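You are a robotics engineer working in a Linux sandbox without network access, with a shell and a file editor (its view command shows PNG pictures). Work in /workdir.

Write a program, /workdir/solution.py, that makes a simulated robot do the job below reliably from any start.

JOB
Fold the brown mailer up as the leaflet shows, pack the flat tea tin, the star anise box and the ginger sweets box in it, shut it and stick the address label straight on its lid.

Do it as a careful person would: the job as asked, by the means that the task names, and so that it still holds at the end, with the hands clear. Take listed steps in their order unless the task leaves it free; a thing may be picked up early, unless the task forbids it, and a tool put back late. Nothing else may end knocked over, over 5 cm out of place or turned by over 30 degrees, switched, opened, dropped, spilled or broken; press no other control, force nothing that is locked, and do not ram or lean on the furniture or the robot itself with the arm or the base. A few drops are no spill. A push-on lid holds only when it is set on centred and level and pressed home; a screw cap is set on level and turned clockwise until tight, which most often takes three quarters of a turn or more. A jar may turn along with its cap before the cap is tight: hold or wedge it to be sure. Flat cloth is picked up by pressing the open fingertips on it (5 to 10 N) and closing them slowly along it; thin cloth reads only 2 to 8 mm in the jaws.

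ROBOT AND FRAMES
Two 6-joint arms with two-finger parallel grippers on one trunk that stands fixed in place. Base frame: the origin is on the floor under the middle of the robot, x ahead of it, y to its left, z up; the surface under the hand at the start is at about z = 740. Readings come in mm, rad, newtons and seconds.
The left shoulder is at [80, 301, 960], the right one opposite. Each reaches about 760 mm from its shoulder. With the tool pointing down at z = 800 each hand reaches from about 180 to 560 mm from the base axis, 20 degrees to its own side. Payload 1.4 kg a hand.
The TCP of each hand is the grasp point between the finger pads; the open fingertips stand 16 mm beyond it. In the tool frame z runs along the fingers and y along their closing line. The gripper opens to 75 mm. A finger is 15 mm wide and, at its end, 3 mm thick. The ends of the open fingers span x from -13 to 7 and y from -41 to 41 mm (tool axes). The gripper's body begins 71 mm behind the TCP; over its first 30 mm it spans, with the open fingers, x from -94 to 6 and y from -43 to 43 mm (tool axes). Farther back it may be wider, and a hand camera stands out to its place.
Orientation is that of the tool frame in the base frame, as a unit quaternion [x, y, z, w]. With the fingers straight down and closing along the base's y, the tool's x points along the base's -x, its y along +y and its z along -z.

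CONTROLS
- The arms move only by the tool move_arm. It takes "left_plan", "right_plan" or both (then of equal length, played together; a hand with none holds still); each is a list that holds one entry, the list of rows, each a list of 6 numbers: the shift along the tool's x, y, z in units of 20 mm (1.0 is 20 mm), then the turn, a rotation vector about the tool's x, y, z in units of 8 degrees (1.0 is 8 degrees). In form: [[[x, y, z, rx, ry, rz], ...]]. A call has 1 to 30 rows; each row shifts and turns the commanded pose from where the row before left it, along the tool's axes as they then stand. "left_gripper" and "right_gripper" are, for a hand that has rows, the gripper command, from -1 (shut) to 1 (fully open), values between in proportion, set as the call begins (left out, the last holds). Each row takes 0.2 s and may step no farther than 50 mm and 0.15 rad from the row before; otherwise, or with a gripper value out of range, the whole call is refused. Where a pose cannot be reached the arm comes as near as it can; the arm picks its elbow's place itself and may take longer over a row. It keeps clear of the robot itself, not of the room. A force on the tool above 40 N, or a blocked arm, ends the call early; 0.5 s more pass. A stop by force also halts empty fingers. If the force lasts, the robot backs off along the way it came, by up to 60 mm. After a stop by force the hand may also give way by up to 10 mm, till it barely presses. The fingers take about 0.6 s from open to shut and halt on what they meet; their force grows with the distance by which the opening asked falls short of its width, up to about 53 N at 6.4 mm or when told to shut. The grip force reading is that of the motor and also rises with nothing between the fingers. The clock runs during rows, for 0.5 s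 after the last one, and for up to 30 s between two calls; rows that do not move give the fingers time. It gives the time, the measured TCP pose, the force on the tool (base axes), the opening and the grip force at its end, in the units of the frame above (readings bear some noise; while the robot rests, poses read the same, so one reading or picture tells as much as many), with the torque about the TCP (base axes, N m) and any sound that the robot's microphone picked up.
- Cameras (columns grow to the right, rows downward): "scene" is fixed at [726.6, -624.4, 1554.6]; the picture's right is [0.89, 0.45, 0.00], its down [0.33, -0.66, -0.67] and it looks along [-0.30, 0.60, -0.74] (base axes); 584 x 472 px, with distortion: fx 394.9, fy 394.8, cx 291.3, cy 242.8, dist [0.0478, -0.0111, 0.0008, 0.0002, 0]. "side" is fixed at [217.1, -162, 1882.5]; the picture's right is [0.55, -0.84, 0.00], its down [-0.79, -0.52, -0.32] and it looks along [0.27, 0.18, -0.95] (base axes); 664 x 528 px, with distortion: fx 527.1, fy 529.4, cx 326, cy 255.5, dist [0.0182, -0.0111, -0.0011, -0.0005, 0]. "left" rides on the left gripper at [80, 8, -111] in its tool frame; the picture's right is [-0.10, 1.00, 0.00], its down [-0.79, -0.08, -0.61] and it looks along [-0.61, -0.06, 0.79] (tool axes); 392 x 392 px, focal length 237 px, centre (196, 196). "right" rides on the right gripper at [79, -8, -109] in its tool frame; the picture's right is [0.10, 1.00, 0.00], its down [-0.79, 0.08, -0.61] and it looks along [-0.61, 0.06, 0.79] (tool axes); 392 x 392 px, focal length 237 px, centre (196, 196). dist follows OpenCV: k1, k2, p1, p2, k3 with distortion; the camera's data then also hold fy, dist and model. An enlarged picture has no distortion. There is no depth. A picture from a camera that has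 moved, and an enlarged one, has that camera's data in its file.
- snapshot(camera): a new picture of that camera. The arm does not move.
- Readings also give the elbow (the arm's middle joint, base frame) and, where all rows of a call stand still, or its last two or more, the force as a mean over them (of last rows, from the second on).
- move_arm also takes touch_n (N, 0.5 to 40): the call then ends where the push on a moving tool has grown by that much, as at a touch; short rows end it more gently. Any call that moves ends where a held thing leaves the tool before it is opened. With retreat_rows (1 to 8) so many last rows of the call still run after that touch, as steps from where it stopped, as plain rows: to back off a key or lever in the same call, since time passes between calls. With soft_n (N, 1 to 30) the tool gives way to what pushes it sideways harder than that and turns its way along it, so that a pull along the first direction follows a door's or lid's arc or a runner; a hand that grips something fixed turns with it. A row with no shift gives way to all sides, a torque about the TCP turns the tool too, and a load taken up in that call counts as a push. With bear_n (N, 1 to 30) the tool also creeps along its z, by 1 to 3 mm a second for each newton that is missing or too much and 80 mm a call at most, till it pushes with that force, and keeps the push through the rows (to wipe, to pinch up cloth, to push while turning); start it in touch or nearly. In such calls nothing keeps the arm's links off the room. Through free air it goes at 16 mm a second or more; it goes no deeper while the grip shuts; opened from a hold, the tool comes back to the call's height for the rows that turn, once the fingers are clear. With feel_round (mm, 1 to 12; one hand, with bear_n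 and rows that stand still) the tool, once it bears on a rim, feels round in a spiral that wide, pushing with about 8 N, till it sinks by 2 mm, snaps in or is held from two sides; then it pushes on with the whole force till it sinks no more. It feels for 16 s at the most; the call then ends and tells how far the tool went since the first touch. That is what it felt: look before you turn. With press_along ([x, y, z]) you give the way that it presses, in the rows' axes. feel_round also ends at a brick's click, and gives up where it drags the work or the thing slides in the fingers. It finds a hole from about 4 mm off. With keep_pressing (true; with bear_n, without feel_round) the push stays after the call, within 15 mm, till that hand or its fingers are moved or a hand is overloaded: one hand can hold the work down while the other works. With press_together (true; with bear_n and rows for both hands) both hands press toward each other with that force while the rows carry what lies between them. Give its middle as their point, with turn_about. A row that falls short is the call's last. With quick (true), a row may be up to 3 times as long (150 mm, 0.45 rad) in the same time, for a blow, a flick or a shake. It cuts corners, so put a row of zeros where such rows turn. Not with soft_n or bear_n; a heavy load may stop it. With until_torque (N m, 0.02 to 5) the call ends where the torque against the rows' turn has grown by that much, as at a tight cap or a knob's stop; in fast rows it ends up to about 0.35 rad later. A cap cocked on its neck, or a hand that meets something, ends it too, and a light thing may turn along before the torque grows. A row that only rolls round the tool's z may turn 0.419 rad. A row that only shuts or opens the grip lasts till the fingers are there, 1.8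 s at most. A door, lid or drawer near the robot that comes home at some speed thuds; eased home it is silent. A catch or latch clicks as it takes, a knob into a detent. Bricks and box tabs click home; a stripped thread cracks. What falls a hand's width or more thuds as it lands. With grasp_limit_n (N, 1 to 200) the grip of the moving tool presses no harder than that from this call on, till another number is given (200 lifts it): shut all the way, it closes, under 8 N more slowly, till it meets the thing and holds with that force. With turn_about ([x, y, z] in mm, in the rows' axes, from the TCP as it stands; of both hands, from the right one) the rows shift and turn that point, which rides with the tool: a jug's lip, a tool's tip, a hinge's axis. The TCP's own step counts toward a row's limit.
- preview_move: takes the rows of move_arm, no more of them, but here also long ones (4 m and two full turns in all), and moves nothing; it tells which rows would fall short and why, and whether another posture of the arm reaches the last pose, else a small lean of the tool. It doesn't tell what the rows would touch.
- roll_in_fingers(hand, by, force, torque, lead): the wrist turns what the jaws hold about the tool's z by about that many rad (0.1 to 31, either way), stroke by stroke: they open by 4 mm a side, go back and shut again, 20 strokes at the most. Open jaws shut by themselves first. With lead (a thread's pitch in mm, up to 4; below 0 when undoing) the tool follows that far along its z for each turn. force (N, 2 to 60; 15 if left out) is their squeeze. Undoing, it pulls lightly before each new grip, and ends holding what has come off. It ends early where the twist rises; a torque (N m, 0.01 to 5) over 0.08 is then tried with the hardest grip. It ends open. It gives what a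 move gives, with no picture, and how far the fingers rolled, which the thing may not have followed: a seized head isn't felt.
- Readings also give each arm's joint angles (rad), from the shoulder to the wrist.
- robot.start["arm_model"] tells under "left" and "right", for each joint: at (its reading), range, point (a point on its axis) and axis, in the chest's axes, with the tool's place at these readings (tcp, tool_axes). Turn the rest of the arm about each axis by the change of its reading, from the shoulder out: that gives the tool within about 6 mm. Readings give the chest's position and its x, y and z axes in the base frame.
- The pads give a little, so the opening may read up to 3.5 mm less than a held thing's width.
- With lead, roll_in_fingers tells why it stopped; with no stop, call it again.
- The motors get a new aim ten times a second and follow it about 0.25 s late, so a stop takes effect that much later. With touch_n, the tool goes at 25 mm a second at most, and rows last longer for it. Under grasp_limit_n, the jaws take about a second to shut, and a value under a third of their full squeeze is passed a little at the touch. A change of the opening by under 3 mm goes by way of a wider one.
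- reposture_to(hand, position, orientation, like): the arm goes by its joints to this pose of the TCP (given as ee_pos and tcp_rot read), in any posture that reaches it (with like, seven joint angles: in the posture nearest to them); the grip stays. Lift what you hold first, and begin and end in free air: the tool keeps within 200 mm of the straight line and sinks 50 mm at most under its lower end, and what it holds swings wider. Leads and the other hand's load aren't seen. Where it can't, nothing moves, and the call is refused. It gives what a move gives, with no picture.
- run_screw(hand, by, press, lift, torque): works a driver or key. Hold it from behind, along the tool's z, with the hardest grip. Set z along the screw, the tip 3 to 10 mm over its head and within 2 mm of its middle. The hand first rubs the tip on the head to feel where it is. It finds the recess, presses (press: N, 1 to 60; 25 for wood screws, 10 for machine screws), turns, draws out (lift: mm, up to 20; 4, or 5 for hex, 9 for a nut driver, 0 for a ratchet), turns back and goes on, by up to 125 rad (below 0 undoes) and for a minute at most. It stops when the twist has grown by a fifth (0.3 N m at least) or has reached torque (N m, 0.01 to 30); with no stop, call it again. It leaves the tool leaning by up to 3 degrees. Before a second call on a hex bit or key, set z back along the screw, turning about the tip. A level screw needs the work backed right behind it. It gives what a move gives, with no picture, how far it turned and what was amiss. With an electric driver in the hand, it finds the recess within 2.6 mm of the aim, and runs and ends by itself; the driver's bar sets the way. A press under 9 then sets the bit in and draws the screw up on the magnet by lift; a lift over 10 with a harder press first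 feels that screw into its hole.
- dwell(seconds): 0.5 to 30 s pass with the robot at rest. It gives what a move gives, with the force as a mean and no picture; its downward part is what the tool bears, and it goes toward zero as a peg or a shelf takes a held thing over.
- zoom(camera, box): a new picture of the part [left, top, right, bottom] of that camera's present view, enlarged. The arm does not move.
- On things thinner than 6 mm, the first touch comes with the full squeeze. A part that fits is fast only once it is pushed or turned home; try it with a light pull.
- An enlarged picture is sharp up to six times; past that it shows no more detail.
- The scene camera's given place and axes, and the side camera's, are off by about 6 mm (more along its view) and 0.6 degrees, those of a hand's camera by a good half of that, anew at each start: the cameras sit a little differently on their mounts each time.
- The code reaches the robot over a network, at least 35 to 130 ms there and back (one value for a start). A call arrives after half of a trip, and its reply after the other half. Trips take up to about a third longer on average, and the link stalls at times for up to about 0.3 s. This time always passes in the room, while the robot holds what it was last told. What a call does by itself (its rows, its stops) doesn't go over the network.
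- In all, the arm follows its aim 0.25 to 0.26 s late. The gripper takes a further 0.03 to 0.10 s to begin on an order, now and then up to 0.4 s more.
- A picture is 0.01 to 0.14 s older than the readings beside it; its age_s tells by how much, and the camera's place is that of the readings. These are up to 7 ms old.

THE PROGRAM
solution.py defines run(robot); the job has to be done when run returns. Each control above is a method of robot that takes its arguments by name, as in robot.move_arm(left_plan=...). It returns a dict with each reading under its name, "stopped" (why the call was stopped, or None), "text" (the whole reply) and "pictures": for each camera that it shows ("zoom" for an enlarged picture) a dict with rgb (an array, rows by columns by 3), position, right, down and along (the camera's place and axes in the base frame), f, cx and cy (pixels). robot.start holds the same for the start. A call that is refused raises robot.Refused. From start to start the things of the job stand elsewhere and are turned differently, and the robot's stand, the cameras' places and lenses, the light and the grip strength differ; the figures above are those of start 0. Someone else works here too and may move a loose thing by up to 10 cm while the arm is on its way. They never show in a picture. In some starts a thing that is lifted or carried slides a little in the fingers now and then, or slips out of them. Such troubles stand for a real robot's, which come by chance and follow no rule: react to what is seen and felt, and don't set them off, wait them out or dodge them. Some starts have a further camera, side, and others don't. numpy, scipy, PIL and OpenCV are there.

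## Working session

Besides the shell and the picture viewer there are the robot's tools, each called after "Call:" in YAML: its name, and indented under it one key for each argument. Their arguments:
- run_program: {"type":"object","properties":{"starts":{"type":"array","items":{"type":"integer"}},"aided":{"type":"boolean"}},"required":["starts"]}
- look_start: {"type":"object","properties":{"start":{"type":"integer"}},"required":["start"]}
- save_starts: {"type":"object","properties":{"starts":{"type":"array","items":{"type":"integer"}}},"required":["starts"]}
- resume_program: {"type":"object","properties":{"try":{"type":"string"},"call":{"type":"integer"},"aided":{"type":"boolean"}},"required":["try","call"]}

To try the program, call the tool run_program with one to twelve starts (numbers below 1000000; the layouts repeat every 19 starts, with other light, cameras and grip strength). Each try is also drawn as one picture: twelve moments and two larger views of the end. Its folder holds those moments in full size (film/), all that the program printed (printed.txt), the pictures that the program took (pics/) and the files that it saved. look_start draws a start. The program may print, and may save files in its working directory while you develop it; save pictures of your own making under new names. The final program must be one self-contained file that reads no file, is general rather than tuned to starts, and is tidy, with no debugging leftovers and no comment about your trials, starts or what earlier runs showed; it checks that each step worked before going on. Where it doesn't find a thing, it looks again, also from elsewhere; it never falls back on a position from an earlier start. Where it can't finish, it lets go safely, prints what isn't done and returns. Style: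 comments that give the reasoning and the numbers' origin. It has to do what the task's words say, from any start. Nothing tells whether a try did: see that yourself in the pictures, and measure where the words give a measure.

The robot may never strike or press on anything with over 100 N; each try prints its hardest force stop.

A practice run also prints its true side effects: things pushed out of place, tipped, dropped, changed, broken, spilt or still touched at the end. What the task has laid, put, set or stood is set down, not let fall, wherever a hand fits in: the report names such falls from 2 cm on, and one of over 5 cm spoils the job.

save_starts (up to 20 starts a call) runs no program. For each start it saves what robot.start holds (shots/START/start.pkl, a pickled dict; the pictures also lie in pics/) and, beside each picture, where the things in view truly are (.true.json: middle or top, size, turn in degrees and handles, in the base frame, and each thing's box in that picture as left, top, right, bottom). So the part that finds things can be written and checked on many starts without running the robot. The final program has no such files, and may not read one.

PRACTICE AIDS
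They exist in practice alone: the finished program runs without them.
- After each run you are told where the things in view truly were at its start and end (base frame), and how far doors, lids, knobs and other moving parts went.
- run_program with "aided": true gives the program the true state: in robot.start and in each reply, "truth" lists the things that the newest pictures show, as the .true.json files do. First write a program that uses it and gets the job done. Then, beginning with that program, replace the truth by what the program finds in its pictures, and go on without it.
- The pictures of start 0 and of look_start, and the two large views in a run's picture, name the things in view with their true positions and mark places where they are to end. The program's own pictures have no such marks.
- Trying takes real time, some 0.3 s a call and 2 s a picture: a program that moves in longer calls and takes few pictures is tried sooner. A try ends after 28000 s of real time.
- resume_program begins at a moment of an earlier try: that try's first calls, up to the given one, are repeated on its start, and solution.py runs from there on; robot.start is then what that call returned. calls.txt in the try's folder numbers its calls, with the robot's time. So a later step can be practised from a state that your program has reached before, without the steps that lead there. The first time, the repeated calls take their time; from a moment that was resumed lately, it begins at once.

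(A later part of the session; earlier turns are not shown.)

```bash
cd /workdir && cat src/60*.py src/65*.py
```

```text
# ---------------------------------------------------------------- what the hands do to the card

def springs_back_to(angle):
    """Where a crease comes to rest after it was held at this angle for CREEP seconds; its first 12 degrees are elastic."""
    return 0.66 * (angle - 12)


CREEP = 8.0
OUTER, INNER = -1, 1


def touch_poses(frame, panel, spot, face, gap=0.0):
    """For each stance, the pose at which the shut fingers touch one face of a panel, their tips over spot.

    Where the fingers cross the panel's edge and touch with their side, the tips stand off the face; that costs.
    """
    prism = Prism(np.eye(4), PANELS[panel][3], 0, CARD)
    skin = (FINGER_SKIN - TIP) @ np.swapaxes(frame[:3, :3].T @ STANCES, 1, 2)
    over = ((skin[..., :2] + spot) @ prism.normals.T - prism.offsets).max(2) < 0
    heights = np.where(over, -face * skin[..., 2], -9)
    stand_off, contact = heights.max(1), skin[np.arange(len(skin)), heights.argmax(1)]
    tips = apply(frame, (*spot, CARD / 2) + np.outer(face * (CARD / 2 + stand_off + gap), Z))
    sunk = np.maximum(TABLE_Z - tips[:, 2] - (STANCES[:, 2] @ (FINGER_SKIN - TIP).T).min(1), 0)
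    cost = (stand_off / 16) ** 2 + np.sum((contact[:, :2] / 45) ** 2, 1) + (sunk / 2) ** 2
    return pose(tips + np.outer(sunk, Z) - STANCES @ TIP, STANCES), cost


def drawn_back(T, distance):
    """Along the middle of the fingers' taper, so that they stay within the room they took up."""
    return T @ pose(distance * unit((-0.36, 0, -1)))


def cheapest_way(costs):
    """One stance for each station, such that their costs and the turning between them are least."""
    total, came_from = costs[0], []
    for cost in costs[1:]:
        ways = total[NEIGHBOURS] + 0.12 * (APART > 0) + (APART / 40) ** 2
        came_from.append(NEIGHBOURS[np.arange(len(total)), ways.argmin(1)])
        total = ways.min(1) + cost
    way = [int(total.argmin())]
    for links in came_from[::-1]:
        way.append(links[way[-1]])
    return way[::-1]


class Hands(Scout):
    def press_pose(self, side, panel, spots, states=(), lean=35.0):
        """Where to press a panel on the table, leaning away from the other hand and clear of the mailer in all states."""
        frame = self.place @ folded(self.angles)[panel]
        poses, cost = map(np.concatenate, zip(*[touch_poses(frame, panel, spot, INNER) for spot in spots]))
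        wish = toward(-100 if side == "right" else 100, 90 - lean)
        cost += 6 * (1 - poses[:, :3, :3] @ unit((-0.36, 0, -1)) @ wish)
        worst = np.zeros(len(cost))
        for k, state in enumerate([(self.place, self.angles), *states[::-2]]):
            keep = np.argsort(cost + worst)[:500 if k > 1 else 2500]
            poses, cost = poses[keep], cost[keep]
            worst = np.maximum(worst[keep], strain(self.arms[side], poses, 0, self.obstacles(side, *state), (panel, "table")))
        best = np.argmin(cost + worst)
        self.checked(side, [(cost + worst)[best]], f"hold the {panel} down")
        return poses[best]

    def hold(self, side, panel, spots, states=(), force=15.0, lean=35.0):
        self.let_go(side)
        self.press(side, self.press_pose(side, panel, spots, states, lean), force)

    def press(self, side, T, force):
        self.travel(side, self.clear_of(side, T), opening=0)
        self.go(side, pose(4 * Z) @ T, T, pressing(side, T, -force * Z), step=7, swing=3)
        self.holding[side] = 0, [0 * Z, 4 * Z, (self.clear_of(side, T) - T)[:3, 3]]

    def stroke(self, side, spots, states, face=OUTER, start=None):
        """A pose for each state (place, angles) at which the shut fingers touch the card at that state's spot."""
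        stations = []
        for k, (spot, (place, angles)) in enumerate(zip(spots, states)):
            panel = panel_at(spot)
            poses, cost = touch_poses(place @ folded(angles)[panel], panel, spot, face, gap=0 if k else 3.0)
            cost[cost < 9] += strain(self.arms[side], poses[cost < 9], 0, self.obstacles(side, place, angles), (panel, "table"))
            cost[cost >= 9] *= 1.5
            stations.append((poses, cost))
        if start is not None:
            stations[0] = np.tile(start, (len(STANCES), 1, 1)), 30 * np.sum((STANCES - start[:3, :3]) ** 2, (1, 2))
        way = cheapest_way([cost for _, cost in stations])
        path = [poses[i] for (poses, _), i in zip(stations, way)]
        note("path", path, side, states, [cost[i] for (_, cost), i in zip(stations, way)])
        self.checked(side, [cost[i] for (_, cost), i in zip(stations, way)], f"fold the {panel}")
        return path

    def approach(self, side, T):
        self.travel(side, self.clear_of(side, T), opening=0)
        self.go(side, T, step=8)

    def clear_of(self, side, T):
        return next((A for A in (drawn_back(T, d) for d in (25, 18, 12, 6)) if self.arms[side].joints(A)[1] > 2), T)

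    def sweep(self, side, spots, states, push, back_to=0, face=OUTER, wait=CREEP, start=None):
        """Push the card through its states, wait, and ease it back to the state back_to.

        The last of the spots holds for all further states; push is the force needed at first and at the end.
        """
        spots = spots + spots[-1:] * len(states)
        path = self.stroke(side, spots, states, face, start)
        if start is None:
            self.approach(side, path[0])
        note("under", side)
        aims = [pressing(side, T, -face * force * (place @ folded(angles)[panel_at(spot)])[:3, 2])
                for T, spot, (place, angles), force in zip(path, spots, states, np.linspace(*push, len(path)))]
        self.go(side, *aims[1:], step=10, swing=5)
        note("swept", side)
        if wait:
            self.call("dwell", seconds=wait)
        self.go(side, *path[back_to:][::-1], self.clear_of(side, path[back_to]), step=16)

    def pry_wing(self, side, s, overtravel):
        """Lift a wing off the table by the friction of one fingertip against its cut edge, till the crease takes a set."""
        def path(skew, dip, finger, press):
            pointing = toward(90 + s * 90 + skew, -dip)
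            edge = finger * np.cross(pointing, Z)
            arc = [(8, 76), (-0.4, 70)] + [(a, 60.3 - press * (1 - a / 110)) for a in range(0, 46, 5)]
            return [self.place @ hand((s * (81.4 + r * np.cos(np.radians(a))), 197, 1 + r * np.sin(np.radians(a))),
                                      pointing, edge, 24, finger) for a, r in arc]

        obstacles = self.obstacles(side)
        choices = [(skew, dip, finger) for skew in range(-30, 31, 6) for dip in (30, 35, 40) for finger in (1, -1)]
        costs = [strain(self.arms[side], np.array(path(*c, overtravel))[::2], 24, obstacles, obstacles).max()
                 + (c[0] / 22) ** 2 + ((c[1] - 33) / 9) ** 2 for c in choices]
        self.checked(side, [min(costs)], "lift a wing")
        note("pry", choices[int(np.argmin(costs))])
        way = path(*choices[int(np.argmin(costs))], overtravel)
        self.travel(side, way[0], opening=24)
        self.go(side, way[1], way[2], step=4)
        note("push", side)
        self.go(side, *way[3:], *6 * way[-1:], step=6)
        note("up", side)
        self.go(side, way[-1] @ pose(-35 * Z), step=12)
        axes = way[0][:3, :3]
        return [pose(apply(self.place, (s * x, 197, z)) - axes @ TIP, axes) for x, z in ((160, 15), (152, 2.2), (132, 2.2))]

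    def drag(self, goal):
        """One stroke of sliding the flat blank to a place, under the fingertips of both hands."""
        ends, places = {}, [blend(self.place, goal, t) for t in np.linspace(0, 1, 11)]
        for side, s in SIGN.items():
            wish = apply(inverse(places[5]), (420, min(goal[1, 3], 110) - s * 125, TABLE_Z))[:2]
            spot = PRESS_SPOTS[np.argmin(np.linalg.norm(PRESS_SPOTS - wish, axis=1))]
            tips = np.array([apply(place, (*spot, CARD + 1)) for place in places])
            T = self.best(side, pose(tips[::5] - (STANCES @ TIP)[:, None], STANCES[:, None]), 0, "slide the blank", [*PANELS, "table"],
                          6 * STANCES @ unit((0.36, 0, 1)) @ toward(-100 * s, 70), [(place, self.angles) for place in places[::5]])[0]
            self.press(side, T, 9)
            ends[side] = pose(tips[1:] - tips[0]) @ self.arms[side].pose
        self.move({side: [pressing(side, T, -9 * Z) for T in ends[side]] for side in SIDES}, step=12)
        # The soft wrists trail behind: make up for that, then take the side load off again.
        for _ in range(3):
            lags = {side: (apply(ends[side][-1], TIP) - apply(arm.pose, TIP)) * (1, 1, 0) for side, arm in self.arms.items()}
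            note("lag", lags)
            if max(map(np.linalg.norm, lags.values())) > 3:
                self.move({side: [pose(lags[side]) @ arm.goal] for side, arm in self.arms.items()}, step=6)
        self.move({side: [pressing(side, arm.pose, -9 * Z)] for side, arm in self.arms.items()})
        for side in SIDES:
            self.let_go(side)
        self.place = goal
        self.look(slid=30)


# ---------------------------------------------------------------- the goods

# The fingers' taper keeps them from the side walls, so the two boxes lie side by side and the tin goes across them.
PACKED = {"ginger sweets box": (29, 0, CARD), "star anise box": (-30, 0, CARD), "flat tea tin": (0, 0, CARD + 16)}


def good_grasp(tilt, cant):
    """Across the width, leaning by tilt toward the camera's side, the lowest fingertip corner 2.5 mm over the base."""
    height = 2.5 + 5 * abs(np.sin(np.radians(tilt))) + 33 * abs(np.sin(np.radians(cant)))
    return pose(height * Z) @ turn(Y, cant) @ hand((0, 0, 0), toward(90, tilt - 90), -Y)


GRASPS, GRASP_COSTS = map(np.array, zip(*[(turn(Z, end) @ good_grasp(tilt, cant), abs(cant) / 3)
                                          for tilt in (-30, -15, 0, 15, 27, 33, 45) for cant in (0, -5, 5) for end in (0, 180)]))


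def lengthwise(spot):
    """A good's pose at this spot with its length toward the left arm, which is the easiest to grasp."""
    return level_pose(*spot, heading(spot - ARM_BASE["left"]) + 90)


class Packer(Hands):
    """The goods lie on the left, so the left hand deals with them."""

    def grasp_costs(self, name, T, slack):
        obstacles = self.obstacles("left")
        obstacles.pop(name, None)
        return strain(self.arms["left"], T @ GRASPS, GOODS[name][0] + slack, obstacles, ["table", "floor"])

    def spot_good(self, name, near, reach):
        """Look for a good with the left hand's camera from where that is. Tells whether it is there."""
        view = self.hand_view("left")
        T, shares = LOOKS[name].seek([view], near[:2, 3] - reach, near[:2, 3] + reach, z=near[2, 3])
        note("found", name, T, shares)
        if shares[0] > 0.35:
            self.things[name] = T @ turn(Z, 180 * (gap(T, near)[1] > 90))
        return shares[0] > 0.35

    def draw_near(self, name):
        """Slide a good within reach under the fingertips. Pressed at its near end, it trails lengthwise."""
        side, T, base = "left", self.things[name], ARM_BASE["left"] + TABLE_Z * Z
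        obstacles = [o for other, o in self.obstacles(side).items() if other not in (name, "table")]
        shifts = np.array([d * toward(a) for d in range(40, 241, 40) for a in range(0, 360, 12)])
        track = T[:3, 3] + np.linspace(0.2, 1, 9)[:, None, None] * shifts
        crowded = np.maximum(58 - np.min([o.distance(track) for o in obstacles], 0), 0)
        costs = ((np.linalg.norm(track[-1] - base, axis=1) - 450) / 60) ** 2 + np.linalg.norm(shifts, axis=1) / 200
        costs += np.mean(crowded ** 2, 0) / 20 + 9 * ~self.on_table(track[-1])
        shift = shifts[min(np.argsort(costs)[:25], key=lambda i: costs[i] + self.grasp_costs(name, lengthwise(track[-1, i]), 18).min())]
        inset = GOODS[name] / 2 - 11
        tip = apply(T, (*np.clip(T[:3, :3].T @ shift, -inset, inset)[:2], GOODS[name][2]))
        pressed = pose(tip - STANCES @ TIP, STANCES)
        ways = np.stack([pose(v) @ pressed for v in (25 * Z, 0 * Z, shift, shift + 25 * Z)], 1)
        way = self.best(side, ways, 0, "reach the " + name, [name, "table"], 2 * STANCES[:, 2] @ unit((0.36, 0, 1)))
        self.travel(side, way[0], opening=0)
        self.go(side, way[1], pressing(side, way[1], -6 * Z), step=6)
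        self.go(side, pressing(side, way[2], 3 * unit(shift) - 6 * Z), way[2], way[3], step=10, swing=3)
        self.things[name] = pose(shift) @ T
        self.aim_camera(side, self.things[name][:3, 3])
        self.spot_good(name, pose(shift / 2) @ T, 160)

    def take(self, name, goals):
        """Grasp a good such that it can be set down at one of these poses. Returns that pose and the grasp."""
        side, width = "left", GOODS[name][0]
        goals = np.array([goal @ turn(Z, end) for goal in goals for end in (0, 180)])
        at_goals = np.array([self.grasp_costs(name, goal, 6) for goal in goals]) + GRASP_COSTS
        self.checked(side, [at_goals.min()], f"set the {name} down")
        for _ in range(7):
            T = self.things[name]
            costs = at_goals + self.grasp_costs(name, T, 18)
            if costs.min() > at_goals.min() + 5:
                self.draw_near(name)
                continue
            i, j = np.unravel_index(costs.argmin(), costs.shape)
            self.travel(side, pose(50 * Z) @ T @ GRASPS[j], opening=75)
            if not self.spot_good(name, T, 110):
                self.survey(side, [name])
            elif max(gap(T, self.things[name])) < 8:
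                grasp = self.things[name] @ GRASPS[j]
                self.go(side, pose(25 * Z) @ grasp, grasp, opening=width + 18, step=10)
                self.set_opening(side, 0, grasp_limit_n=30)
                self.go(side, pose(25 * Z) @ grasp, step=10)
                note("gripped", side)
                if self.holds(name):
                    return goals[i], GRASPS[j]
                self.go(side, pose(50 * Z) @ grasp, opening=75, grasp_limit_n=200)
        raise Trouble(f"the {name} could not be picked up")

    def holds(self, name):
        return -5 < self.arms["left"].opening - GOODS[name][0] < 3

    def transfer(self, name, goals, rise):
        """Take a good to whichever of these poses suits the arm best, coming down on it from rise mm above."""
        side = "left"
        for _ in range(4):
            goal, grasp = self.take(name, goals)
            there = goal @ grasp
            del self.things[name]
            self.go(side, pose(20 * Z) @ self.arms[side].goal)
            self.travel(side, pose(rise * Z) @ there, margin=30)
            if self.holds(name):
                self.go(side, pose(10 * Z) @ there, pose(4 * Z) @ there, pose(-Z) @ there, step=14)
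            self.set_opening(side, GOODS[name][0] + 7, grasp_limit_n=200)
            note("set", side)
            self.go(side, pose(rise * Z) @ there)
            if self.spot_good(name, goal, 30):
                return
            self.survey(side, [name])
        raise Trouble(f"the {name} did not get to its place")

    def pack(self, name):
        self.transfer(name, [self.place @ pose(PACKED[name])], 100 - PACKED[name][2])

    def crowding(self, points):
        """By how many mm the feeder and the leaflet come too near to these points."""
        return sum(max(22 - obstacle(name, T).distance(points).min(), 0) for name, T in self.things.items() if name not in GOODS)

    def slide_plan(self, goal):
        """The places through which the flat blank is slid to a goal, and the points that its edge passes."""
        middle = pose(65 * Y)
        start, end = self.place @ middle, goal @ middle
        fewest = 1 + int(max(np.divide(gap(start, end), (130, 40))))
        plans = []
        for n, x, y, delay in itertools.product(range(fewest, fewest + 3), (-30, 0, 30), (-40, 0, 40, 80), (1, 0.7, 1.4)):
            stops = [pose(blend(start, end, t)[:3, 3] + np.array([x, y, 0]) * (0 < t < 1), blend(start, end, t ** delay)[:3, :3])
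                     @ inverse(middle) for t in np.linspace(0, 1, n + 1)]
            legs = list(zip(stops, stops[1:]))
            swept = np.concatenate([apply(blend(*leg, u), BLANK_EDGE[0][::5]) for leg in legs for u in (0.25, 0.5, 0.75, 1)])
            cost = n + np.hypot(x, y) / 100 + sum(max(*np.divide(gap(*leg), (150, 42)), 1) - 1 for leg in legs) * 8
            plans.append((cost + self.crowding(swept) / 4, stops[1:], swept))
        return min(plans, key=lambda plan: plan[0])[1:]

    def clear_table(self, swept, goal):
        """Set aside the goods that the blank would run into, or that would hinder the hand at the work place."""
        passing, lying = cKDTree(swept), cKDTree(apply(goal, BLANK_EDGE[0]))
        base = ARM_BASE["left"] + TABLE_Z * Z

        def leeway(spots):
            return np.minimum(passing.query(spots)[0] - 62, lying.query(spots)[0] - 100)

        grid = np.array([(x, y, TABLE_Z) for x in range(280, 620, 20) for y in range(380, 700, 20)])
        free = (abs(np.linalg.norm(grid - base, axis=1) - 435) < 125) & (leeway(grid) > 8)
        grid = grid[free & np.all([self.on_table(grid + 45 * toward(a)) for a in range(0, 360, 45)], 0)]
        for name in sorted(GOODS, key=lambda name: np.linalg.norm(self.things[name][:3, 3] - base)):
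            if leeway(self.things[name][:3, 3]) < 0 or self.grasp_costs(name, self.things[name], 18).min() > 3:
                apart = cKDTree([self.things[other][:3, 3] for other in GOODS if other != name]).query(grid)[0]
                spots = grid[np.argsort(grid[:, 1] + 0.3 * grid[:, 0] + 20 * np.maximum(108 - apart, 0))[:4]]
                self.transfer(name, [lengthwise(spot) for spot in spots], 50)

    def lay_out(self):
        """Bring the blank to the work place, far enough out for a hand to get between the slab and its front edge."""
        goal = min((pose((14, y, 0)) @ WORK_PLACE for y in range(-15, 50, 8)), key=lambda T: self.crowding(apply(T, BLANK_EDGE[0])))
        for _ in range(5):
            stops, swept = self.slide_plan(goal)
            self.clear_table(swept, goal)
            if max(np.divide(gap(self.place, goal), (9, 4))) < 1:
                return
            for stop in stops:
                self.drag(stop)
                if max(np.divide(gap(self.place, stop), (30, 12))) > 1:
                    break
        raise Trouble("the blank did not slide to the work place")
```

```bash
cd /workdir && cat src/7*.py src/80*.py
```

```text
# ---------------------------------------------------------------- folding the tray

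class Folder(Packer):
    def tipped(self, panel, angles):
        """The state in which a panel next to the floor stays flat on the table and all the rest rises."""
        angles = {**self.angles, **angles}
        return self.place @ inverse(folded(angles)[panel]), angles

    def lift_wing(self, side):
        s, wing = SIGN[side], side + " wing"
        for overtravel in (10, 12, 8, 14, 10, 12):
            self.hold(OTHER[side], "lid", [(-s * x, 195) for x in (0, 25, 50)], force=16)
            way_in, before = self.pry_wing(side, s, overtravel), self.place
            self.look({wing: 12})
            if self.angles[wing] > 7.5:
                way_in = self.place @ inverse(before) @ way_in
                self.travel(side, way_in[0], opening=0)
                self.go(side, *way_in[1:], step=7)
                return
        raise Trouble("no edge of the blank came off the table")

    def start_front(self, side):
        s, wing = SIGN[side], side + " wing"
        sag = {wing: self.angles[wing] + 5, "lid": 3, "back": 6}
        states = [self.bent()] + [self.tipped("front", {**sag, "front": a}) for a in range(0, 56, 5)]
        states[1:1] = [self.bent(**{name: (a + self.angles.get(name, 0)) / 2 for name, a in sag.items()})]
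        self.hold(OTHER[side], "front", [(s * 30, -80)], states)
        self.sweep(side, [(s * x, 197) for x in (134, 128, 122, 116)], states, (1.5, 1.8), back_to=4, start=self.arms[side].goal)
        self.place, self.angles = self.tipped("front", {"front": 15})

    def fold_back(self, side):
        s, flat = SIGN[side], self.place @ folded(self.angles)["front"]
        spots = [(s * 62, 256)]
        self.approach(side, self.stroke(side, 3 * spots, [(flat, {**self.angles, "back": a}) for a in (12, 20, 30)])[0])
        note("under", side)
        self.let_go(OTHER[side])
        self.place = flat
        self.look({"front": 21}, stay=side)
        self.push_back(side, 105, start=self.arms[side].goal)

    def push_back(self, side, end, start=None):
        s, rest = SIGN[side], self.angles["back"]
        states = [self.bent(back=max(rest, 12))] + [self.bent(back=a, lid=8) for a in np.linspace(rest + 12, end, 10)]
        panel, spot = ("floor", (-s * 40, -10)) if end < 120 else (OTHER[side] + " wall", (-s * 135, -25))
        if end > 100:
            self.hold(OTHER[side], panel, [spot], states, force=18, lean=45)
        spots = [(s * 62, np.interp(angles["back"], (106, 135), (256, 185))) for _, angles in states]
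        self.crease(side, "back", spots, states, (1.5, 2.4 if end < 120 else 4), start=start)

    def push_front(self, side, end):
        s = SIGN[side]
        states = [self.bent(front=a) for a in np.linspace(self.angles["front"], end, 8)]
        panel, spot, x = ("floor", (-s * 25, -10), 68) if end < 120 else (OTHER[side] + " wall", (-s * 102, 25), -5)
        self.hold(OTHER[side], panel, [spot], states, force=20, lean=45)
        self.crease(side, "front", [(s * x, -118 if end < 120 else -112)], states, (6, 8) if end < 120 else (2, 12))

    def crease(self, side, name, spots, states, push, start=None):
        end = states[-1][1][name]
        self.farthest[name] = max(self.farthest.get(name, 0), end if end > 120 else end - 14)
        rest = min(springs_back_to(self.farthest[name]), end)
        back_to = sum(angles[name] < rest - 6 for _, angles in states[1:])
        self.sweep(side, spots, states, push, back_to, wait=CREEP * (end > 120), start=start)
        self.look({name: rest})

    def push_ear(self, side, wall, end):
        s, t, ear = SIGN[side], 1 if wall == "back" else -1, f"{side} {wall} ear"
        gives = 9 * (wall == "back")
        states = [self.bent()] + [self.bent(**{ear: a, wall: self.angles[wall] + gives * np.cos(np.radians(a + 30))})
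                                  for a in np.linspace(self.angles.get(ear, 0) + 10, end, 11)]
        self.crease(side, ear, [(s * 134, t * 86)], states, (2.5, 3.3))

    def grip_front(self, side, xs=(45,), places=()):
        """Pinch the front wall upright, with room to carry the box through these places."""
        self.let_go(side)
        places = [self.place, *places]
        choices = [(x, a, s) for x in xs for a in range(-40, 51, 5) for s in (1, -1)]
        grasps = [pose((SIGN[side] * x, -59.1, 36)) @ turn(Y, SIGN[side] * a) @ hand((0, 0, 0), -Z, s * X) for x, a, s in choices]
        T = self.best(side, [[place @ G for place in places] for G in grasps], 4, "hold the front wall", ["front"],
                      [((a - 45) / 14) ** 2 for _, a, _ in choices], [(place, {**self.angles, "front": 90}) for place in places])[0]
        outward = pose(-35 * np.cos(np.radians(self.angles["front"])) * self.place[:3, 1])
        self.travel(side, pose(55 * Z) @ outward @ T, opening=44)
        self.go(side, outward @ T, T, step=12)
        self.set_opening(side, 0)
        self.holding[side] = 22, [50 * Z - 20 * T[:3, 2]]
        self.look({"front": 90})

    def grip_ears(self, side):
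        """Pinch both ears of one side and draw them down to the floor, which stands the front and the back upright."""
        self.let_go(side)
        ways = [[self.place @ pose((SIGN[side] * 90, 32, z)) @ turn(X, lean) @ hand((0, 0, 0), -Z, -Y) for z in (88, 28)]
                for lean in (38, 45, 50)]
        above, T = self.best(side, ways, 30, "hold the ears", (side + " front ear", side + " back ear"))
        self.travel(side, above, opening=30)
        for _ in range(1):
            self.go(side, T, opening=30, step=12)
            self.set_opening(side, 0, grasp_limit_n=15)
            self.go(side, pressing(side, pose(-9 * Z) @ T, -7 * Z), step=4)
            note("drawn", side)
        self.set_opening(side, 0, grasp_limit_n=200)
        self.holding[side] = 22, [50 * Z]
        self.look({"front": 91, "back": 91})

    def fold_ears(self, side):
        """Turn one side's ears in. Then tilt the box onto that side, which bends its wall up off the table."""
        s = SIGN[side]
        tilts = [WORK_PLACE @ pose(-1.2 * s * a * X) @ turn(Y, s * a, (s * 93.3, 0, 0)) for a in (0, 20, 40, 20, 0)]
        self.park(side)
        self.grip_front(OTHER[side], (30, 45), tilts)
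        for wall in ("back", "front"):
            self.push_ear(side, wall, 138)
        self.carry(OTHER[side], [pose(6 * Z) @ self.place, pose(6 * Z) @ WORK_PLACE, *tilts[1:]], {side + " wall": 14})

    def raise_side(self, side):
        s, wall, rim, liner = SIGN[side], side + " wall", side + " rim", side + " liner"
        states = [self.bent(**{wall: a}) for a in np.linspace(self.angles[wall], 92, 7)]
        self.crease(side, wall, [(s * 222, -10)], states, (1.5, 2.2))

    def roll(self, side, opening, leans):
        """Stand a side wall up and turn its liner inward with one of the open fingers. Returns the poses of the stages.

        leans gives, for each turn of the liner against the wall, how far the hand leans outward.
        """
        s, wall, rim, liner = SIGN[side], side + " wall", side + " rim", side + " liner"
        rest, curl = self.angles[wall], self.angles.get(rim, 0) + self.angles.get(liner, 0)
        lean = np.interp(curl, list(leans), list(leans.values()))
        stages = [(w, curl, max(lean + (90 - w) / 4, 90 - w - curl)) for w in (rest - 5, (rest + 90) / 2, 90)]
        stages += [(90, a, out) for a, out in leans.items() if a > curl + 5]
        states = [self.bent(**{wall: w, rim: 0.6 * a, liner: 0.4 * a}) for w, a, _ in stages]
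        frames = [folded(angles)[liner] for _, angles in states]
        # While the wall is low, the liner's edge rests on the finger's tapering back and the tip stands off.
        tips = [pose(apply(F, (s * 211, 0, -0.45 * max(105 - w - a - out, 0)))) @ turn(Y, s * out)
                for F, (w, a, out) in zip(frames, stages)]
        choices = [(y, lean, flip) for y in (-16, -6, 4) for lean in (18, 25, 32, 39) for flip in (1, -1)]
        ways = [[self.place @ T @ pose((s * opening / 2, y, 0)) @ turn(X, lean) @ hand((0, 0, 0), -Z, flip * Y) for T in tips]
                for y, lean, flip in choices]
        way = self.best(side, ways, opening, "roll the liner over", (wall, rim, liner), [abs(c[0]) / 30 for c in choices], states)
        self.travel(side, way[0] @ pose(-20 * Z), opening=opening)
        self.go(side, *way[:3], step=8, swing=4)
        for T, F in zip(way[3:], frames[3:]):
            self.go(side, pressing(side, T, 6 * (self.place @ F)[:3, 2]), step=8, swing=4)
            note("roll", side)
        return way

    def crease_rim(self, side):
        way = self.roll(side, 30, {0: 48, 25: 42, 45: 32, 62: 20, 78: 7, 90: 0})
        for force in (10, 16):
            self.go(side, pressing(side, pose(-4 * Z) @ way[-1], -force * Z), step=5)
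            note("swept", side)
        self.go(side, *way[:3:-1], *way[1::-1], way[0] @ pose(-20 * Z), step=12)
        self.look({side + " wall": 50, side + " rim": 52, side + " liner": 15})

    def roll_liner(self, side):
        s = SIGN[side]
        upright = self.roll(side, 60, {20: 42, 50: 33, 70: 28, 90: 22, 108: 12, 122: 0})[-1][:3, :3]

        def astride(opening, z):
            return pose(apply(self.place, (s * (95 - opening / 2), -6, z)) - upright @ TIP, upright)

        for opening, z in ((43, 50), (34, 42), (25, 36)):
            self.go(side, pressing(side, astride(opening, z), -4 * Z), opening=opening, step=12)
            note("roll", side)
        self.heard = ""
        for squeeze in (10, 15, 20, 25, 25):
            for opening, z in ((20, 37), (16, 40), (12, 42), (0, 44)):
                self.go(side, astride(max(opening, 9), z), opening=opening, grasp_limit_n=25)
            note("roll", side)
            self.set_opening(side, 16)
            self.set_opening(side, 0, grasp_limit_n=squeeze)
            self.go(side, pressing(side, astride(9, 34), -squeeze * Z), step=3)
            note("wiped", side)
            if self.heard.count("click") >= 2:
                break
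            self.go(side, astride(22, 36), opening=24)
        else:
            raise Trouble(f"the {side} liner's tabs did not click into their slots")
        self.go(side, astride(9, 34), opening=24, grasp_limit_n=200)
        self.holding[side] = 22, [50 * Z]
        self.look({f"{side} {name}": 90 for name in ("wall", "rim", "liner", "front ear", "back ear")})

    def carry(self, side, places, expected):
        """Take the box through these places by the wall that this hand pinches."""
        self.go(side, *(places @ inverse(self.place) @ self.arms[side].goal), step=12, swing=5)
        self.place = places[-1]
        self.look(expected)

    def shift(self, side, goal):
        self.carry(side, [pose(6 * Z) @ self.place, pose(6 * Z) @ goal, goal], {})


# ---------------------------------------------------------------- shutting the lid

class Closer(Folder):
    def push_wing(self, side, end):
        wing = side + " wing"
        states = [self.bent()] + [self.bent(**{wing: a, "lid": self.angles["lid"] + 7 * np.cos(np.radians(a))})
                                  for a in np.linspace(self.angles.get(wing, 0) + 10, end, 11)]
        self.crease(side, wing, [(SIGN[side] * 132, 188)], states, (3.5, 4.5))

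    def bend_flap(self, side):
        """Pinch the flap and turn it forward as far as the wrist goes, bearing down so that the box stays put."""
        s, rest = SIGN[side], self.angles.get("flap", 0)
        stages = [(rest, 42), *((a, 0) for a in np.linspace(rest, 76, 7)), (60, 0), (42, 0), (42, 42)]
        states = [self.bent(flap=a) for a, _ in stages]
        ways = [[self.place @ folded(angles)["flap"] @ hand((s * 35, 282, CARD / 2), toward(-90 - s * lean), flip * X) @ pose(-back * Z)
                 for (_, angles), (_, back) in zip(states, stages)] for lean in range(25, 61, 7) for flip in (1, -1)]
        way = self.best(side, ways, 10, "bend the flap", ["flap"], states=states)
        self.travel(side, way[0], opening=40)
        self.go(side, way[1], step=12)
        self.set_opening(side, 0)
        self.go(side, *(pressing(side, T, -5 * Z) for T in way[1:8]), step=8, swing=5)
        note("swept", side)
        self.call("dwell", seconds=CREEP)
        self.go(side, *way[8:10], step=10)
        self.set_opening(side, 30)
        self.go(side, way[10])
        self.look({"flap": 40})

    def tuck(self, side):
        """Catch the flap and the lid as a wedge between the fingertips, lower it into the box and press the lid shut."""
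        s, lid, rest = SIGN[side], self.angles["lid"], self.angles["flap"]

        def on_flap(a):
            return np.array([0, 242.8, CARD / 2]) + spin(0, np.radians(a)) @ (0, np.interp(a, (90, 126), (51, 47)), -CARD / 2)

        # Each stage: the angles of lid and flap, the opening, the hand's tilt off the lid and its outer fingertip.
        catch = [(lid, max(a, rest), 62, 0, on_flap(a) - 62 * Z) for a in (rest - 14, 60, 85, 107, 124)]
        catch += [(lid, 126, opening, tilt, on_flap(126) - spin(0, np.radians(-tilt)) @ Z * opening) for opening, tilt in ((50, 10), (42, 20))]
        lower = [(a, *catch[-1][1:]) for a in (20, 36, 52, 68)]
        on_lid = catch[-1][4] * (1, 1, 0)
        release = [(a, 110, opening, dip + a - 90, on_lid) for a, opening, dip in ((70, 45, 58), (72, 51, 68), (74, 58, 76), (77, 68, 80))]
        stages = catch + lower + release + [(a, 180 - a, 68, a - 10, on_lid) for a in (84, 90)]
        states = [self.bent(lid=a, flap=b) for a, b, *_ in stages]
        choices = [(lean, flip) for lean in (10, 20, 30, 40) for flip in (1, -1)]
        ways = [[self.place @ folded(angles)["lid"] @ pose(tip) @ turn(X, -tilt) @ hand((0, 0, opening / 2), toward(-90 - s * lean), flip * X)
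                 for (_, angles), (_, _, opening, tilt, tip) in zip(states, stages)] for lean, flip in choices]
        way = self.best(side, ways, [stage[2] for stage in stages], "tuck the flap in", ("flap", "lid"), [c[0] / 40 for c in choices], states)
        self.travel(side, way[0], opening=62)
        for k, (T, stage, (_, angles)) in list(enumerate(zip(way, stages, states)))[1:]:
            frame = self.place @ folded(angles)["lid"]
            push = -4 * Z if k < len(catch) else 4 * frame[:3, 2] - np.interp(stage[0], (20, 60), (5, 0)) * frame[:3, 1]
            aim = pressing(side, T, push)
            self.go(side, aim, opening=stage[2], step=8, swing=5) or self.go(side, aim, opening=stage[2])
            note("swept" if k in (4, 6, 8, 10, 12, 14) else "lid", side)
        for force in (8, 14):
            self.go(side, pressing(side, way[-1], -force * Z), step=4)
            note("lid", side)
        self.call("dwell", seconds=CREEP)
        self.go(side, way[-1], pose(70 * Z) @ way[-1])
        self.look({"lid": 90, "flap": 90})


# ---------------------------------------------------------------- the label

# Where the leaflet's view from above has it.
LABEL_ON_LID = pose((20, 0, 70.5))
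# The jaws pinch the end that juts out of the feeder. That end stays straight, and the paper bends 18 mm farther on.
LABEL_PINCH, LABEL_BEND = -33.0, -15.0


def label_pinch(tilt, skew, flip):
    """The hand's pose in the frame of a label that lies flat but for its pinched end."""
    return turn(X, -tilt, LABEL_BEND * Y) @ hand(LABEL_PINCH * Y, toward(90 + skew), flip * X)


def label_raised(slope):
    """The shift of the pinched end when the label stands on its far edge at this slope."""
    return pose((LABEL_SIZE[1] / 2 - LABEL_BEND) * (Y + toward(-90, slope)))


class Labeller(Closer):
    def spot_label(self, side, near, reach):
        """Look at the label's place from close by. Returns its pose there, or None."""
        spot = near[:3, 3] + 215 * Z + 95 * unit((ARM_BASE[side] - near[:3, 3]) * (1, 1, 0))
        yaw = heading(near[:3, 0])
        T, shares = LOOKS["feeder"].seek([self.watch(side, near[:3, 3], spot)], near[:2, 3] - reach, near[:2, 3] + reach,
                                         (yaw - 60, yaw + 60), near[2, 3] - LABEL_ON_FEEDER[2, 3])
        note("found", "feeder", T, shares)
        return T @ LABEL_ON_FEEDER if shares[0] > 0.5 else None

    def take_label(self):
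        """Peel the label off the feeder. Returns the hand's pose in its frame for laying it."""
        side, goal = "right", self.place @ LABEL_ON_LID
        for _ in range(4):
            label = self.spot_label(side, self.things["feeder"] @ LABEL_ON_FEEDER, 110)
            if label is None:
                self.survey(side, ["feeder"])
                continue
            self.things["feeder"] = label @ inverse(LABEL_ON_FEEDER)
            # The lower finger goes under the jutting end and raises it to the hand's tilt; only then do the jaws shut.
            openings = (32, 32, 24, 8, 0, 0, 0, 0)

            def way(take, lay, *grasp):
                T, upper = label_pinch(take, *grasp), toward(90, 90 - take)
                tip = apply(T, TIP)
                lower = [(0, -57, -7), (0, -33, -7), tip - 5 * Z, tip, tip + Z]
                poses = [label @ pose(at + opening / 2 * upper - tip) @ T for at, opening in zip(lower, openings)]
                # It hangs 7 degrees steeper than the jaws.
                laying = [goal @ shift @ label_pinch(lay, *grasp) for shift in (pose(25 * Z) @ label_raised(lay + 7), np.eye(4))]
                return poses + [label @ pose((0, 22, 75)) @ T] + laying

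            choices = list(itertools.product((40, 48, 56, 64), (22, 31, 40), range(-24, 57, 8), (1, -1)))
            poses = self.best(side, [way(*choice) for choice in choices], openings, "take the label", ["lid", "feeder"],
                              [(skew / 60) ** 2 + (take - lay) / 80 for take, lay, skew, _ in choices])
            self.travel(side, poses[0], opening=openings[0], margin=25)
            for T, opening in zip(poses[1:5], openings[1:]):
                self.go(side, T, opening=opening, step=7)
                note("label", side)
            self.go(side, *(pose(z * Z + z * z / 250 * label[:3, 1]) @ poses[4] for z in (10, 25, 45)), poses[5], step=6)
            note("label", side)
            return inverse(goal) @ poses[-1]
        raise Trouble("the label did not come off the feeder")

    def lay_label(self, pinch):
        """Set the label's far edge on the lid, lower the rest, and let go while the other hand pins it."""
        side, goal = "right", self.place @ LABEL_ON_LID
        slope = np.degrees(np.arccos(abs(pinch[2, 1]))) + 7
        self.travel(side, goal @ pose(25 * Z) @ label_raised(slope) @ pinch, margin=40)
        note("label", side)
        self.go(side, *(goal @ label_raised(a) @ pinch for a in np.linspace(slope, 1, 6)), step=6)
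        note("label", side)
        self.dab(OTHER[side], goal, [(0, 32), (0, 12), (0, -6)])
        self.go(side, goal @ pose(-4 * Y) @ pinch, opening=9)
        self.go(side, goal @ pose((0, -20, -4)) @ pinch, goal @ pose((0, -45, 5)) @ pinch, step=6)
        self.park(side)
        self.dab(OTHER[side], goal, [(x, y) for y in (-22, -38, 0, 20, 38) for x in (0, -21, 21)])
        self.park(OTHER[side])

    def dab(self, side, frame, spots):
        """Press on these spots one after another, and stay on the last. Wiping would drag the box along."""
        if side in self.holding:
            T = self.arms[side].pose
            self.go(side, T, pose(8 * Z) @ T)
        else:
            pressed = pose(apply(frame, (*spots[0], 0)) - STANCES @ TIP, STANCES)
            last = frame[:3, :2] @ np.subtract(spots[-1], spots[0])
            above, T, _ = self.best(side, np.stack([pose(v) @ pressed for v in (25 * Z, 0 * Z, last)], 1), 0,
                                    "press the label", ["lid"], 3 * STANCES[:, 2, 2])
            self.travel(side, above, opening=0)
        path = []
        for spot in spots:
            T = pose(apply(frame, (*spot, 0)) - T[:3, :3] @ TIP, T[:3, :3])
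            path += [pose(7 * Z) @ T, T, *3 * [pressing(side, T, -7 * Z)], T, pose(7 * Z) @ T]
        self.go(side, *path[:-2], step=22)
        self.holding[side] = 0, [0 * Z, 30 * Z]


# ---------------------------------------------------------------- the job

class Job(Labeller):
    def get_bearings(self):
        self.park("right", "left")
        self.find_blank()
        for side, s in SIGN.items():
            # While the table is unknown the hand stays high and near the body.
            self.calibrate(side, PERCH[side] + (30, -150, -110), PERCH[side] + (210, 150, -10), 3)
            self.survey(side, list(GOODS) if side == "left" else ["feeder", "leaflet"])
            self.park(side)
        for side in SIDES:
            middle = (self.place[:3, 3] + WORK_PLACE[:3, 3]) / 2
            self.calibrate(side, middle + (-220, -220, 45), middle + (220, 220, 160), 10)
            self.park(side)
        self.look()

    def raise_walls(self):
        self.lift_wing("left")
        self.start_front("left")
        self.fold_back("left")
        self.push_front("left", 105)
        self.push_front("left", 149)
        self.push_back("left", 142)

    def turn_ears_in(self):
        self.fold_ears("right")
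        self.fold_ears("left")

    def fold_left(self):
        self.raise_side("left")
        self.crease_rim("left")
        self.push_back("left", 94)
        self.grip_ears("right")
        self.roll_liner("left")

    def fold_right(self):
        self.set_opening("left", 0)
        self.park("right")
        # The right hand has to get in low between the feeder and the box.
        feeder, lane = obstacle("feeder", self.things["feeder"]), [(x, -20, 10) for x in (240, 280, 320)]
        places = [pose((x, y, 0)) @ WORK_PLACE @ turn(Z, a) for x in (-20, 0, 20) for y in (0, 20, 40, 60) for a in (0, -8, -16)]
        self.shift("left", min(places, key=lambda T: sum(gap(T, WORK_PLACE)) + 3 * max(50 - feeder.distance(apply(T, lane)).min(), 0)))
        self.raise_side("right")
        self.roll_liner("right")
        self.park("right")
        self.shift("left", WORK_PLACE)
        self.park("left")
        self.look()

    def pack_goods(self):
        for name in PACKED:
            self.pack(name)
        self.look()

    def shut(self):
        for side in ("right", "left"):
            self.grip_front(OTHER[side], (30, 45))
            self.push_wing(side, 138)
            self.park(OTHER[side])
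        self.look()
        self.bend_flap("right")
        self.tuck("left")

    def stick_label(self):
        self.lay_label(self.take_label())
        self.look()
```

```bash
cd /workdir && ls runs | tail -12; for s in 50 39; do echo "=== $s"; cat runs/048_start$s/log.txt | cut -c1-220; done
```

```text
041_start5
042_start5
043_start5
044_start5
045_start5
046_start5
048_start39
048_start41
048_start47
048_start50
048_start54
048_start56
=== 50
tag 231606-1446
    blank [42.7  7.1]
  #9 left hand out of reach, approached as far as the arm can: row 15 (row 15: the arm would meet the robot's body; short by 3.0 mm and 0.052 rad)
    found star a err -8,-1,-0 sh 67,59,68,65
    found ginger err -7,-0,0 sh 64,62,62,73
    found flat t err -10,0,1 sh 51,46,51,0
    found feeder err -9,1,0 sh 74,91,85,91
    found leafle at 721,-224,-87 sh 9,43,14,32
#83 look: box 344,92,741 y-97
l10/2.7 l11/1.2 l6/0.8 r6/3.9 r7/0.8 r7/0.8 l1/0.5 l2/0.9 l1/0.2 l2/0.3 l3/0.2 l1/0.3 l1/0.2 l1/0.2 l1/0.2 l1/0.4 r1/0.2 r1/0.3 r4/0.5 r3/0.3 r2/0.2 r3/0.4 r2/0.1 r1/0.4 r2/0.3 r1/0.1
#84 == get_bearings t=179:
    found star a err -10,1,0 sh 92
#89 gripped: |l tip -349,42,27 err -0,1,-1 F -1,-1,-3 op 44.4
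    found star a err -7,-2,-0 sh 97
    found ginger err -8,-1,0 sh 33
    found ginger err -8,-1,1 sh 36,43,57,75
    found ginger err -8,-2,0 sh 33
    found ginger err -8,-1,-1 sh 41,39,58,73
    found ginger err -9,-2,-0 sh 27
    found ginger err -8,-1,-0 sh 39,38,64,76
    found ginger err -9,-2,0 sh 50
#124 gripped: |l tip -214,186,28 err -1,-0,-0 F 1,-5,-1 op 47.4
    found ginger err -8,-2,0 sh 53
  #135 stopped in row 10 (right hand): the force on the tool passed its limit at 40 N
#147 look: box 382,173,742 y-91
  #152 stopped in row 8 (left hand): the force on the tool passed its limit at 40 N
#164 look: box 404,145,742 y-87
#181 look: box 419,130,742 y-84
#197 look: box 422,128,742 y-83
#198 == lay_out t=358:
#209 look: Lwing=6
#221 look: Lwing=11
#228 swept: box 404,131,787 y-84 tilt49 back=9 front=49 Lwall=2 Lwing=25 lid=4 Rwall=3 |l tip -117,71,214 err -0,0,-8 F 1,1,0
    l fold the flap cost max 4.4 at 0, mean 3.0
#238 look: box 422,127,745 y-84 tilt3 back=0 front=20 Lwall=0 Lwing=14 lid=1 Rwall=1
    l fold the flap cost max 3.6 at 1, mean 0.9
#242 swept: box 426,127,741 y-87 back=106 lid=7 |l tip -62,-7,181 err 1,0,-5 F -1,6,1
#248 look: back=45 lid=1
    l fold the front cost max 3.4 at 0, mean 0.6
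  #253 stopped in row 4 (left hand): the force on the tool passed its limit at 40 N
#254 swept: box 461,125,743 y-103 tilt1 back=41 front=65 |l tip -72,-46,60 err -9,-12,-9 F -3,-4,0
#260 look: box 461,123,741 y-103 front=31
#266 swept: box 510,115,742 y-125 back=40 front=80 lid=-0 |l tip 2,-32,13 err -5,-9,-7 F -3,-6,4
#273 look: box 511,115,742 y-125 front=42
    l fold the lid cost max 19.6 at 2, mean 7.8
TROUBLE raise_walls the left hand has no room to fold the lid ['push_back', 'crease', 'sweep', 'stroke', 'checked']
#277 == end t=571: box 510,114,741 y-125 back=39 front=42 Lwing=13
=== 39
tag 231605-8606
    blank [51.6 10.2]
    found star a err -7,4,-1 sh 71,60,73,26
    found ginger err -8,3,-0 sh 76,50,59,64
    found flat t err -8,2,1 sh 63,47,42,0
    found feeder err -8,4,-0 sh 90,61,86,0
    found leafle at 651,-295,-111 sh 38,21,23,29
#81 look: box 340,54,741 y-105
l5/2.0 l16/2.5 l13/1.9 r9/2.0 r7/1.4 r6/0.9 l6/0.7 l1/0.5 l1/0.3 l1/0.1 l1/0.2 l1/0.3 l0/0.2 l1/0.2 l1/0.2 l1/0.2 r2/0.4 r2/0.3 r1/0.3 r0/0.1 r1/0.1 r2/0.2 r1/0.4 r1/0.2 r1/0.1 r2/0.4
#82 == get_bearings t=169:
    found flat t err -6,6,-1 sh 67
    found flat t err -5,4,-1 sh 66
#92 gripped: |l tip -451,-146,29 err 1,-1,-1 F 0,-1,-2 op 51.5
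    found flat t err -4,4,-0 sh 69
    found star a err -6,3,0 sh 98
#103 gripped: |l tip -349,-44,28 err -0,-1,-1 F 0,1,-4 op 44.6
    found star a err -7,4,0 sh 99
    found ginger err -5,4,0 sh 89
#114 gripped: |l tip -276,122,25 err -1,-0,-2 F 1,-3,-2 op 47.4
    found ginger err -6,3,-1 sh 86
#137 look: box 430,84,742 y-82 Rrim=1
#138 == lay_out t=268:
#149 look: box 431,84,742 y-82 Lwing=9
    l fold the left wing cost max 1.6 at 2, mean 1.0
#157 swept: box 410,78,786 y-84 tilt49 back=9 front=48 Lwall=1 Lwing=24 lid=5 Rwall=1 |l tip -118,73,218 err -2,1,-4 F -2,7,-3
    l fold the flap cost max 4.7 at 0, mean 2.5
#167 look: box 431,80,746 y-84 tilt5 back=0 front=20 Lwing=12 lid=1
    l fold the flap cost max 3.6 at 1, mean 0.8
#171 swept: box 435,78,741 y-87 back=106 lid=8 Rwall=0 |l tip -64,-4,187 err -2,1,0 F -2,5,-1
#177 look: back=45 Lwall=-0 lid=1
    l fold the front cost max 2.4 at 0, mean 0.4
#183 swept: box 435,78,741 y-88 front=110 |l tip -69,-46,60 err -4,-7,-5 F -1,-6,4
#189 look: front=54
#195 swept: box 446,81,741 y-91 back=44 front=141 LFear=-6 RFear=-7 |l tip 1,-15,35 err 2,7,14 F -4,-9,14
#202 look: box 447,81,742 y-92 front=84 LFear=-1 RFear=-1
#209 swept: box 446,81,742 y-91 lid=13 RBear=-4 |l tip -64,-45,76 err 1,2,5 F -1,6,2
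#216 look: back=80 lid=1 RBear=-1
#217 == raise_walls t=496:
    l hold the front wall cost max 1.6 at 0, mean 1.6
#226 look: box 453,80,742 y-92 back=77 front=89 LBear=-1
#229 swept: box 444,87,741 y-90 back=93 front=92 lid=-1 RBear=36 Rwing=-4 |r tip 68,52,39 err 8,8,-1 F 7,-2,2
#236 look: box 450,80,742 y-92 back=79 front=90 RBear=23 Rwing=-1
#239 swept: box 455,82,742 y-91 back=77 RBear=17 RFear=130 |r tip 63,-30,29 err 4,2,-1 F 3,-1,2
#246 look: RFear=77
#251 look: box 411,103,742 y-81 back=59 Rwall=10
    r hold the front wall cost max 2.3 at 3, mean 2.1
#261 look: box 417,104,742 y-80 tilt1 back=60 RBear=18 Rliner=1
#264 swept: box 421,95,742 y-84 back=56 front=91 LBear=132 Lwing=68 Rwall=6 |l tip -63,56,44 err -4,1,1 F -4,-2,0
#271 look: box 419,111,746 y-79 tilt2 back=63 front=87 LBear=78 Lwing=23 RBear=17 Rwall=7
#274 swept: box 423,101,743 y-81 tilt1 back=64 front=88 LFear=136 |l tip -62,-32,31 err -3,2,-0 F -2,3,-2
#281 look: box 422,102,743 y-81 tilt1 LFear=80
#286 look: box 408,107,743 y-81 tilt1 back=65 Lwall=12
#287 == turn_ears_in t=647:
#290 swept: box 408,108,743 y-81 tilt1 LBear=89 LFear=89 Lliner=6 Lrim=7 Lwall=88 Lwing=36 |l tip -93,-12,131 err -2,-1,-1 F -2,3,-2
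#296 look: box 408,108,743 y-80 tilt1 LBear=78 LFear=84 Lliner=1 Lrim=1 Lwall=39
#299 roll: box 409,106,742 y-81 tilt1 LBear=91 LFear=90 Lliner=13 Lrim=16 Lwall=90 |l tip -87,2,105 err -5,2,-2 F -3,1,-2 op 29.8
#300 roll: box 409,105,742 y-81 tilt1 front=89 LBear=93 Lrim=33 |l tip -76,2,99 err -4,2,0 F -3,1,-3 op 29.8
#301 roll: LBear=96 Lrim=48 |l tip -69,2,91 err -3,2,2 F -4,-0,-0 op 29.8
#302 roll: box 409,104,742 y-81 tilt1 LBear=99 Lliner=16 Lrim=62 |l tip -64,1,82 err -1,2,2 F -3,-4,3 op 29.8
#303 roll: box 409,104,742 y-81 Lliner=31 Lrim=58 |l tip -64,1,76 err -1,2,4 F -3,-4,6 op 30.1
#304 swept: Lliner=33 |l tip -65,1,74 err 0,4,8 F -2,-3,18 op 30.1
#305 swept: Lliner=34 |l tip -66,0,73 err 2,9,10 F -0,-2,24 op 30.1
#311 look: box 409,105,742 y-81 LBear=78 LFear=86 Lliner=15 Lrim=31 Lwall=50
#314 swept: box 408,105,743 y-81 tilt1 back=92 front=91 lid=6 RBear=15 Rwall=2 |l tip -65,32,197 err -3,0,1 F -2,5,1
#320 look: box 408,105,742 y-81 back=80 front=89 lid=1 Rwall=5
#331 look: front=84 LFear=81
#334 roll: box 419,58,741 y-77 back=77 LFear=80 Lwall=35 |l tip -83,-5,58 err -3,1,2 F -0,1,3 op 60.1
#335 roll: front=83 Lliner=19 Lrim=38 Lwall=30 |l tip -89,-5,49 err -2,1,1 F -2,-2,3 op 60.1
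#336 roll: Lliner=20 Lrim=40 Lwall=31 |l tip -96,-5,46 err -3,-0,1 F -1,0,4 op 60.1
#337 roll: box 421,46,741 y-74 Lrim=42 |l tip -79,-12,47 err -3,-0,0 F 2,4,-1 op 43.1
#338 roll: box 421,41,741 y-74 Lliner=22 Lrim=45 Lwall=24 |l tip -84,-11,40 err -3,0,2 F -1,-2,3 op 34.4
#339 roll: box 425,32,741 y-74 Lrim=44 Lwall=19 |l tip -88,-12,34 err -4,-1,1 F -0,-1,2 op 25.4
#343 roll: box 407,31,742 y-81 back=73 Lrim=41 Lwall=27 Rwall=7 |l tip -90,-7,44 err 1,-1,-0 F 2,3,-1 op 2.2
#346 wiped: box 405,32,742 y-80 tilt1 Lliner=25 Lrim=50 Lwall=15 |l tip -95,-12,30 err 1,8,4 F -0,0,4 op 2.5
#351 roll: box 406,31,741 y-81 Lliner=22 Lrim=40 Lwall=27 |l tip -91,-6,44 err -0,0,0 F 1,0,-0 op 2.2
#354 wiped: box 396,31,744 y-80 tilt2 Lliner=27 Lrim=53 Lwall=10 |l tip -98,-19,25 err 2,8,3 F -1,1,5 op 2.5
#359 roll: box 401,31,742 y-81 back=72 Lliner=22 Lrim=40 Lwall=27 lid=0 |l tip -91,-6,44 err -0,-0,0 F -1,-1,-2 op 2.2
#362 wiped: box 391,30,745 y-79 tilt3 back=68 Lliner=29 Lrim=53 Lwall=8 |l tip -98,-23,23 err 4,12,4 F -2,-0,2 op 2.5
#367 roll: box 397,29,742 y-81 Lliner=22 Lrim=40 Lwall=26 |l tip -90,-5,44 err 0,1,-0 F 1,1,-2 op 2.5
#370 wiped: box 388,30,745 y-78 tilt3 back=62 Lliner=30 Lrim=54 Lwall=6 |l tip -99,-26,21 err 6,16,6 F -0,1,2 op 2.5
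#375 roll: box 391,29,742 y-81 back=64 Lliner=21 Lrim=40 Lwall=29 RFear=76 |l tip -90,-5,45 err 1,1,1 F 2,2,-1 op 2.5
#378 wiped: box 386,29,745 y-77 tilt3 back=58 Lliner=28 Lrim=53 Lwall=9 |l tip -98,-24,22 err 7,18,7 F 1,2,3 op 2.5
TROUBLE fold_left the left liner's tabs did not click into their slots ['roll_liner']
#380 == end t=802: box 391,21,741 y-80 back=59 front=82 LBear=77 LFear=79 Lliner=18 Lrim=36 Lwall=24 Lwing=36 RBear=16 RFear=76 Rwall=7 Rwing=-1
```

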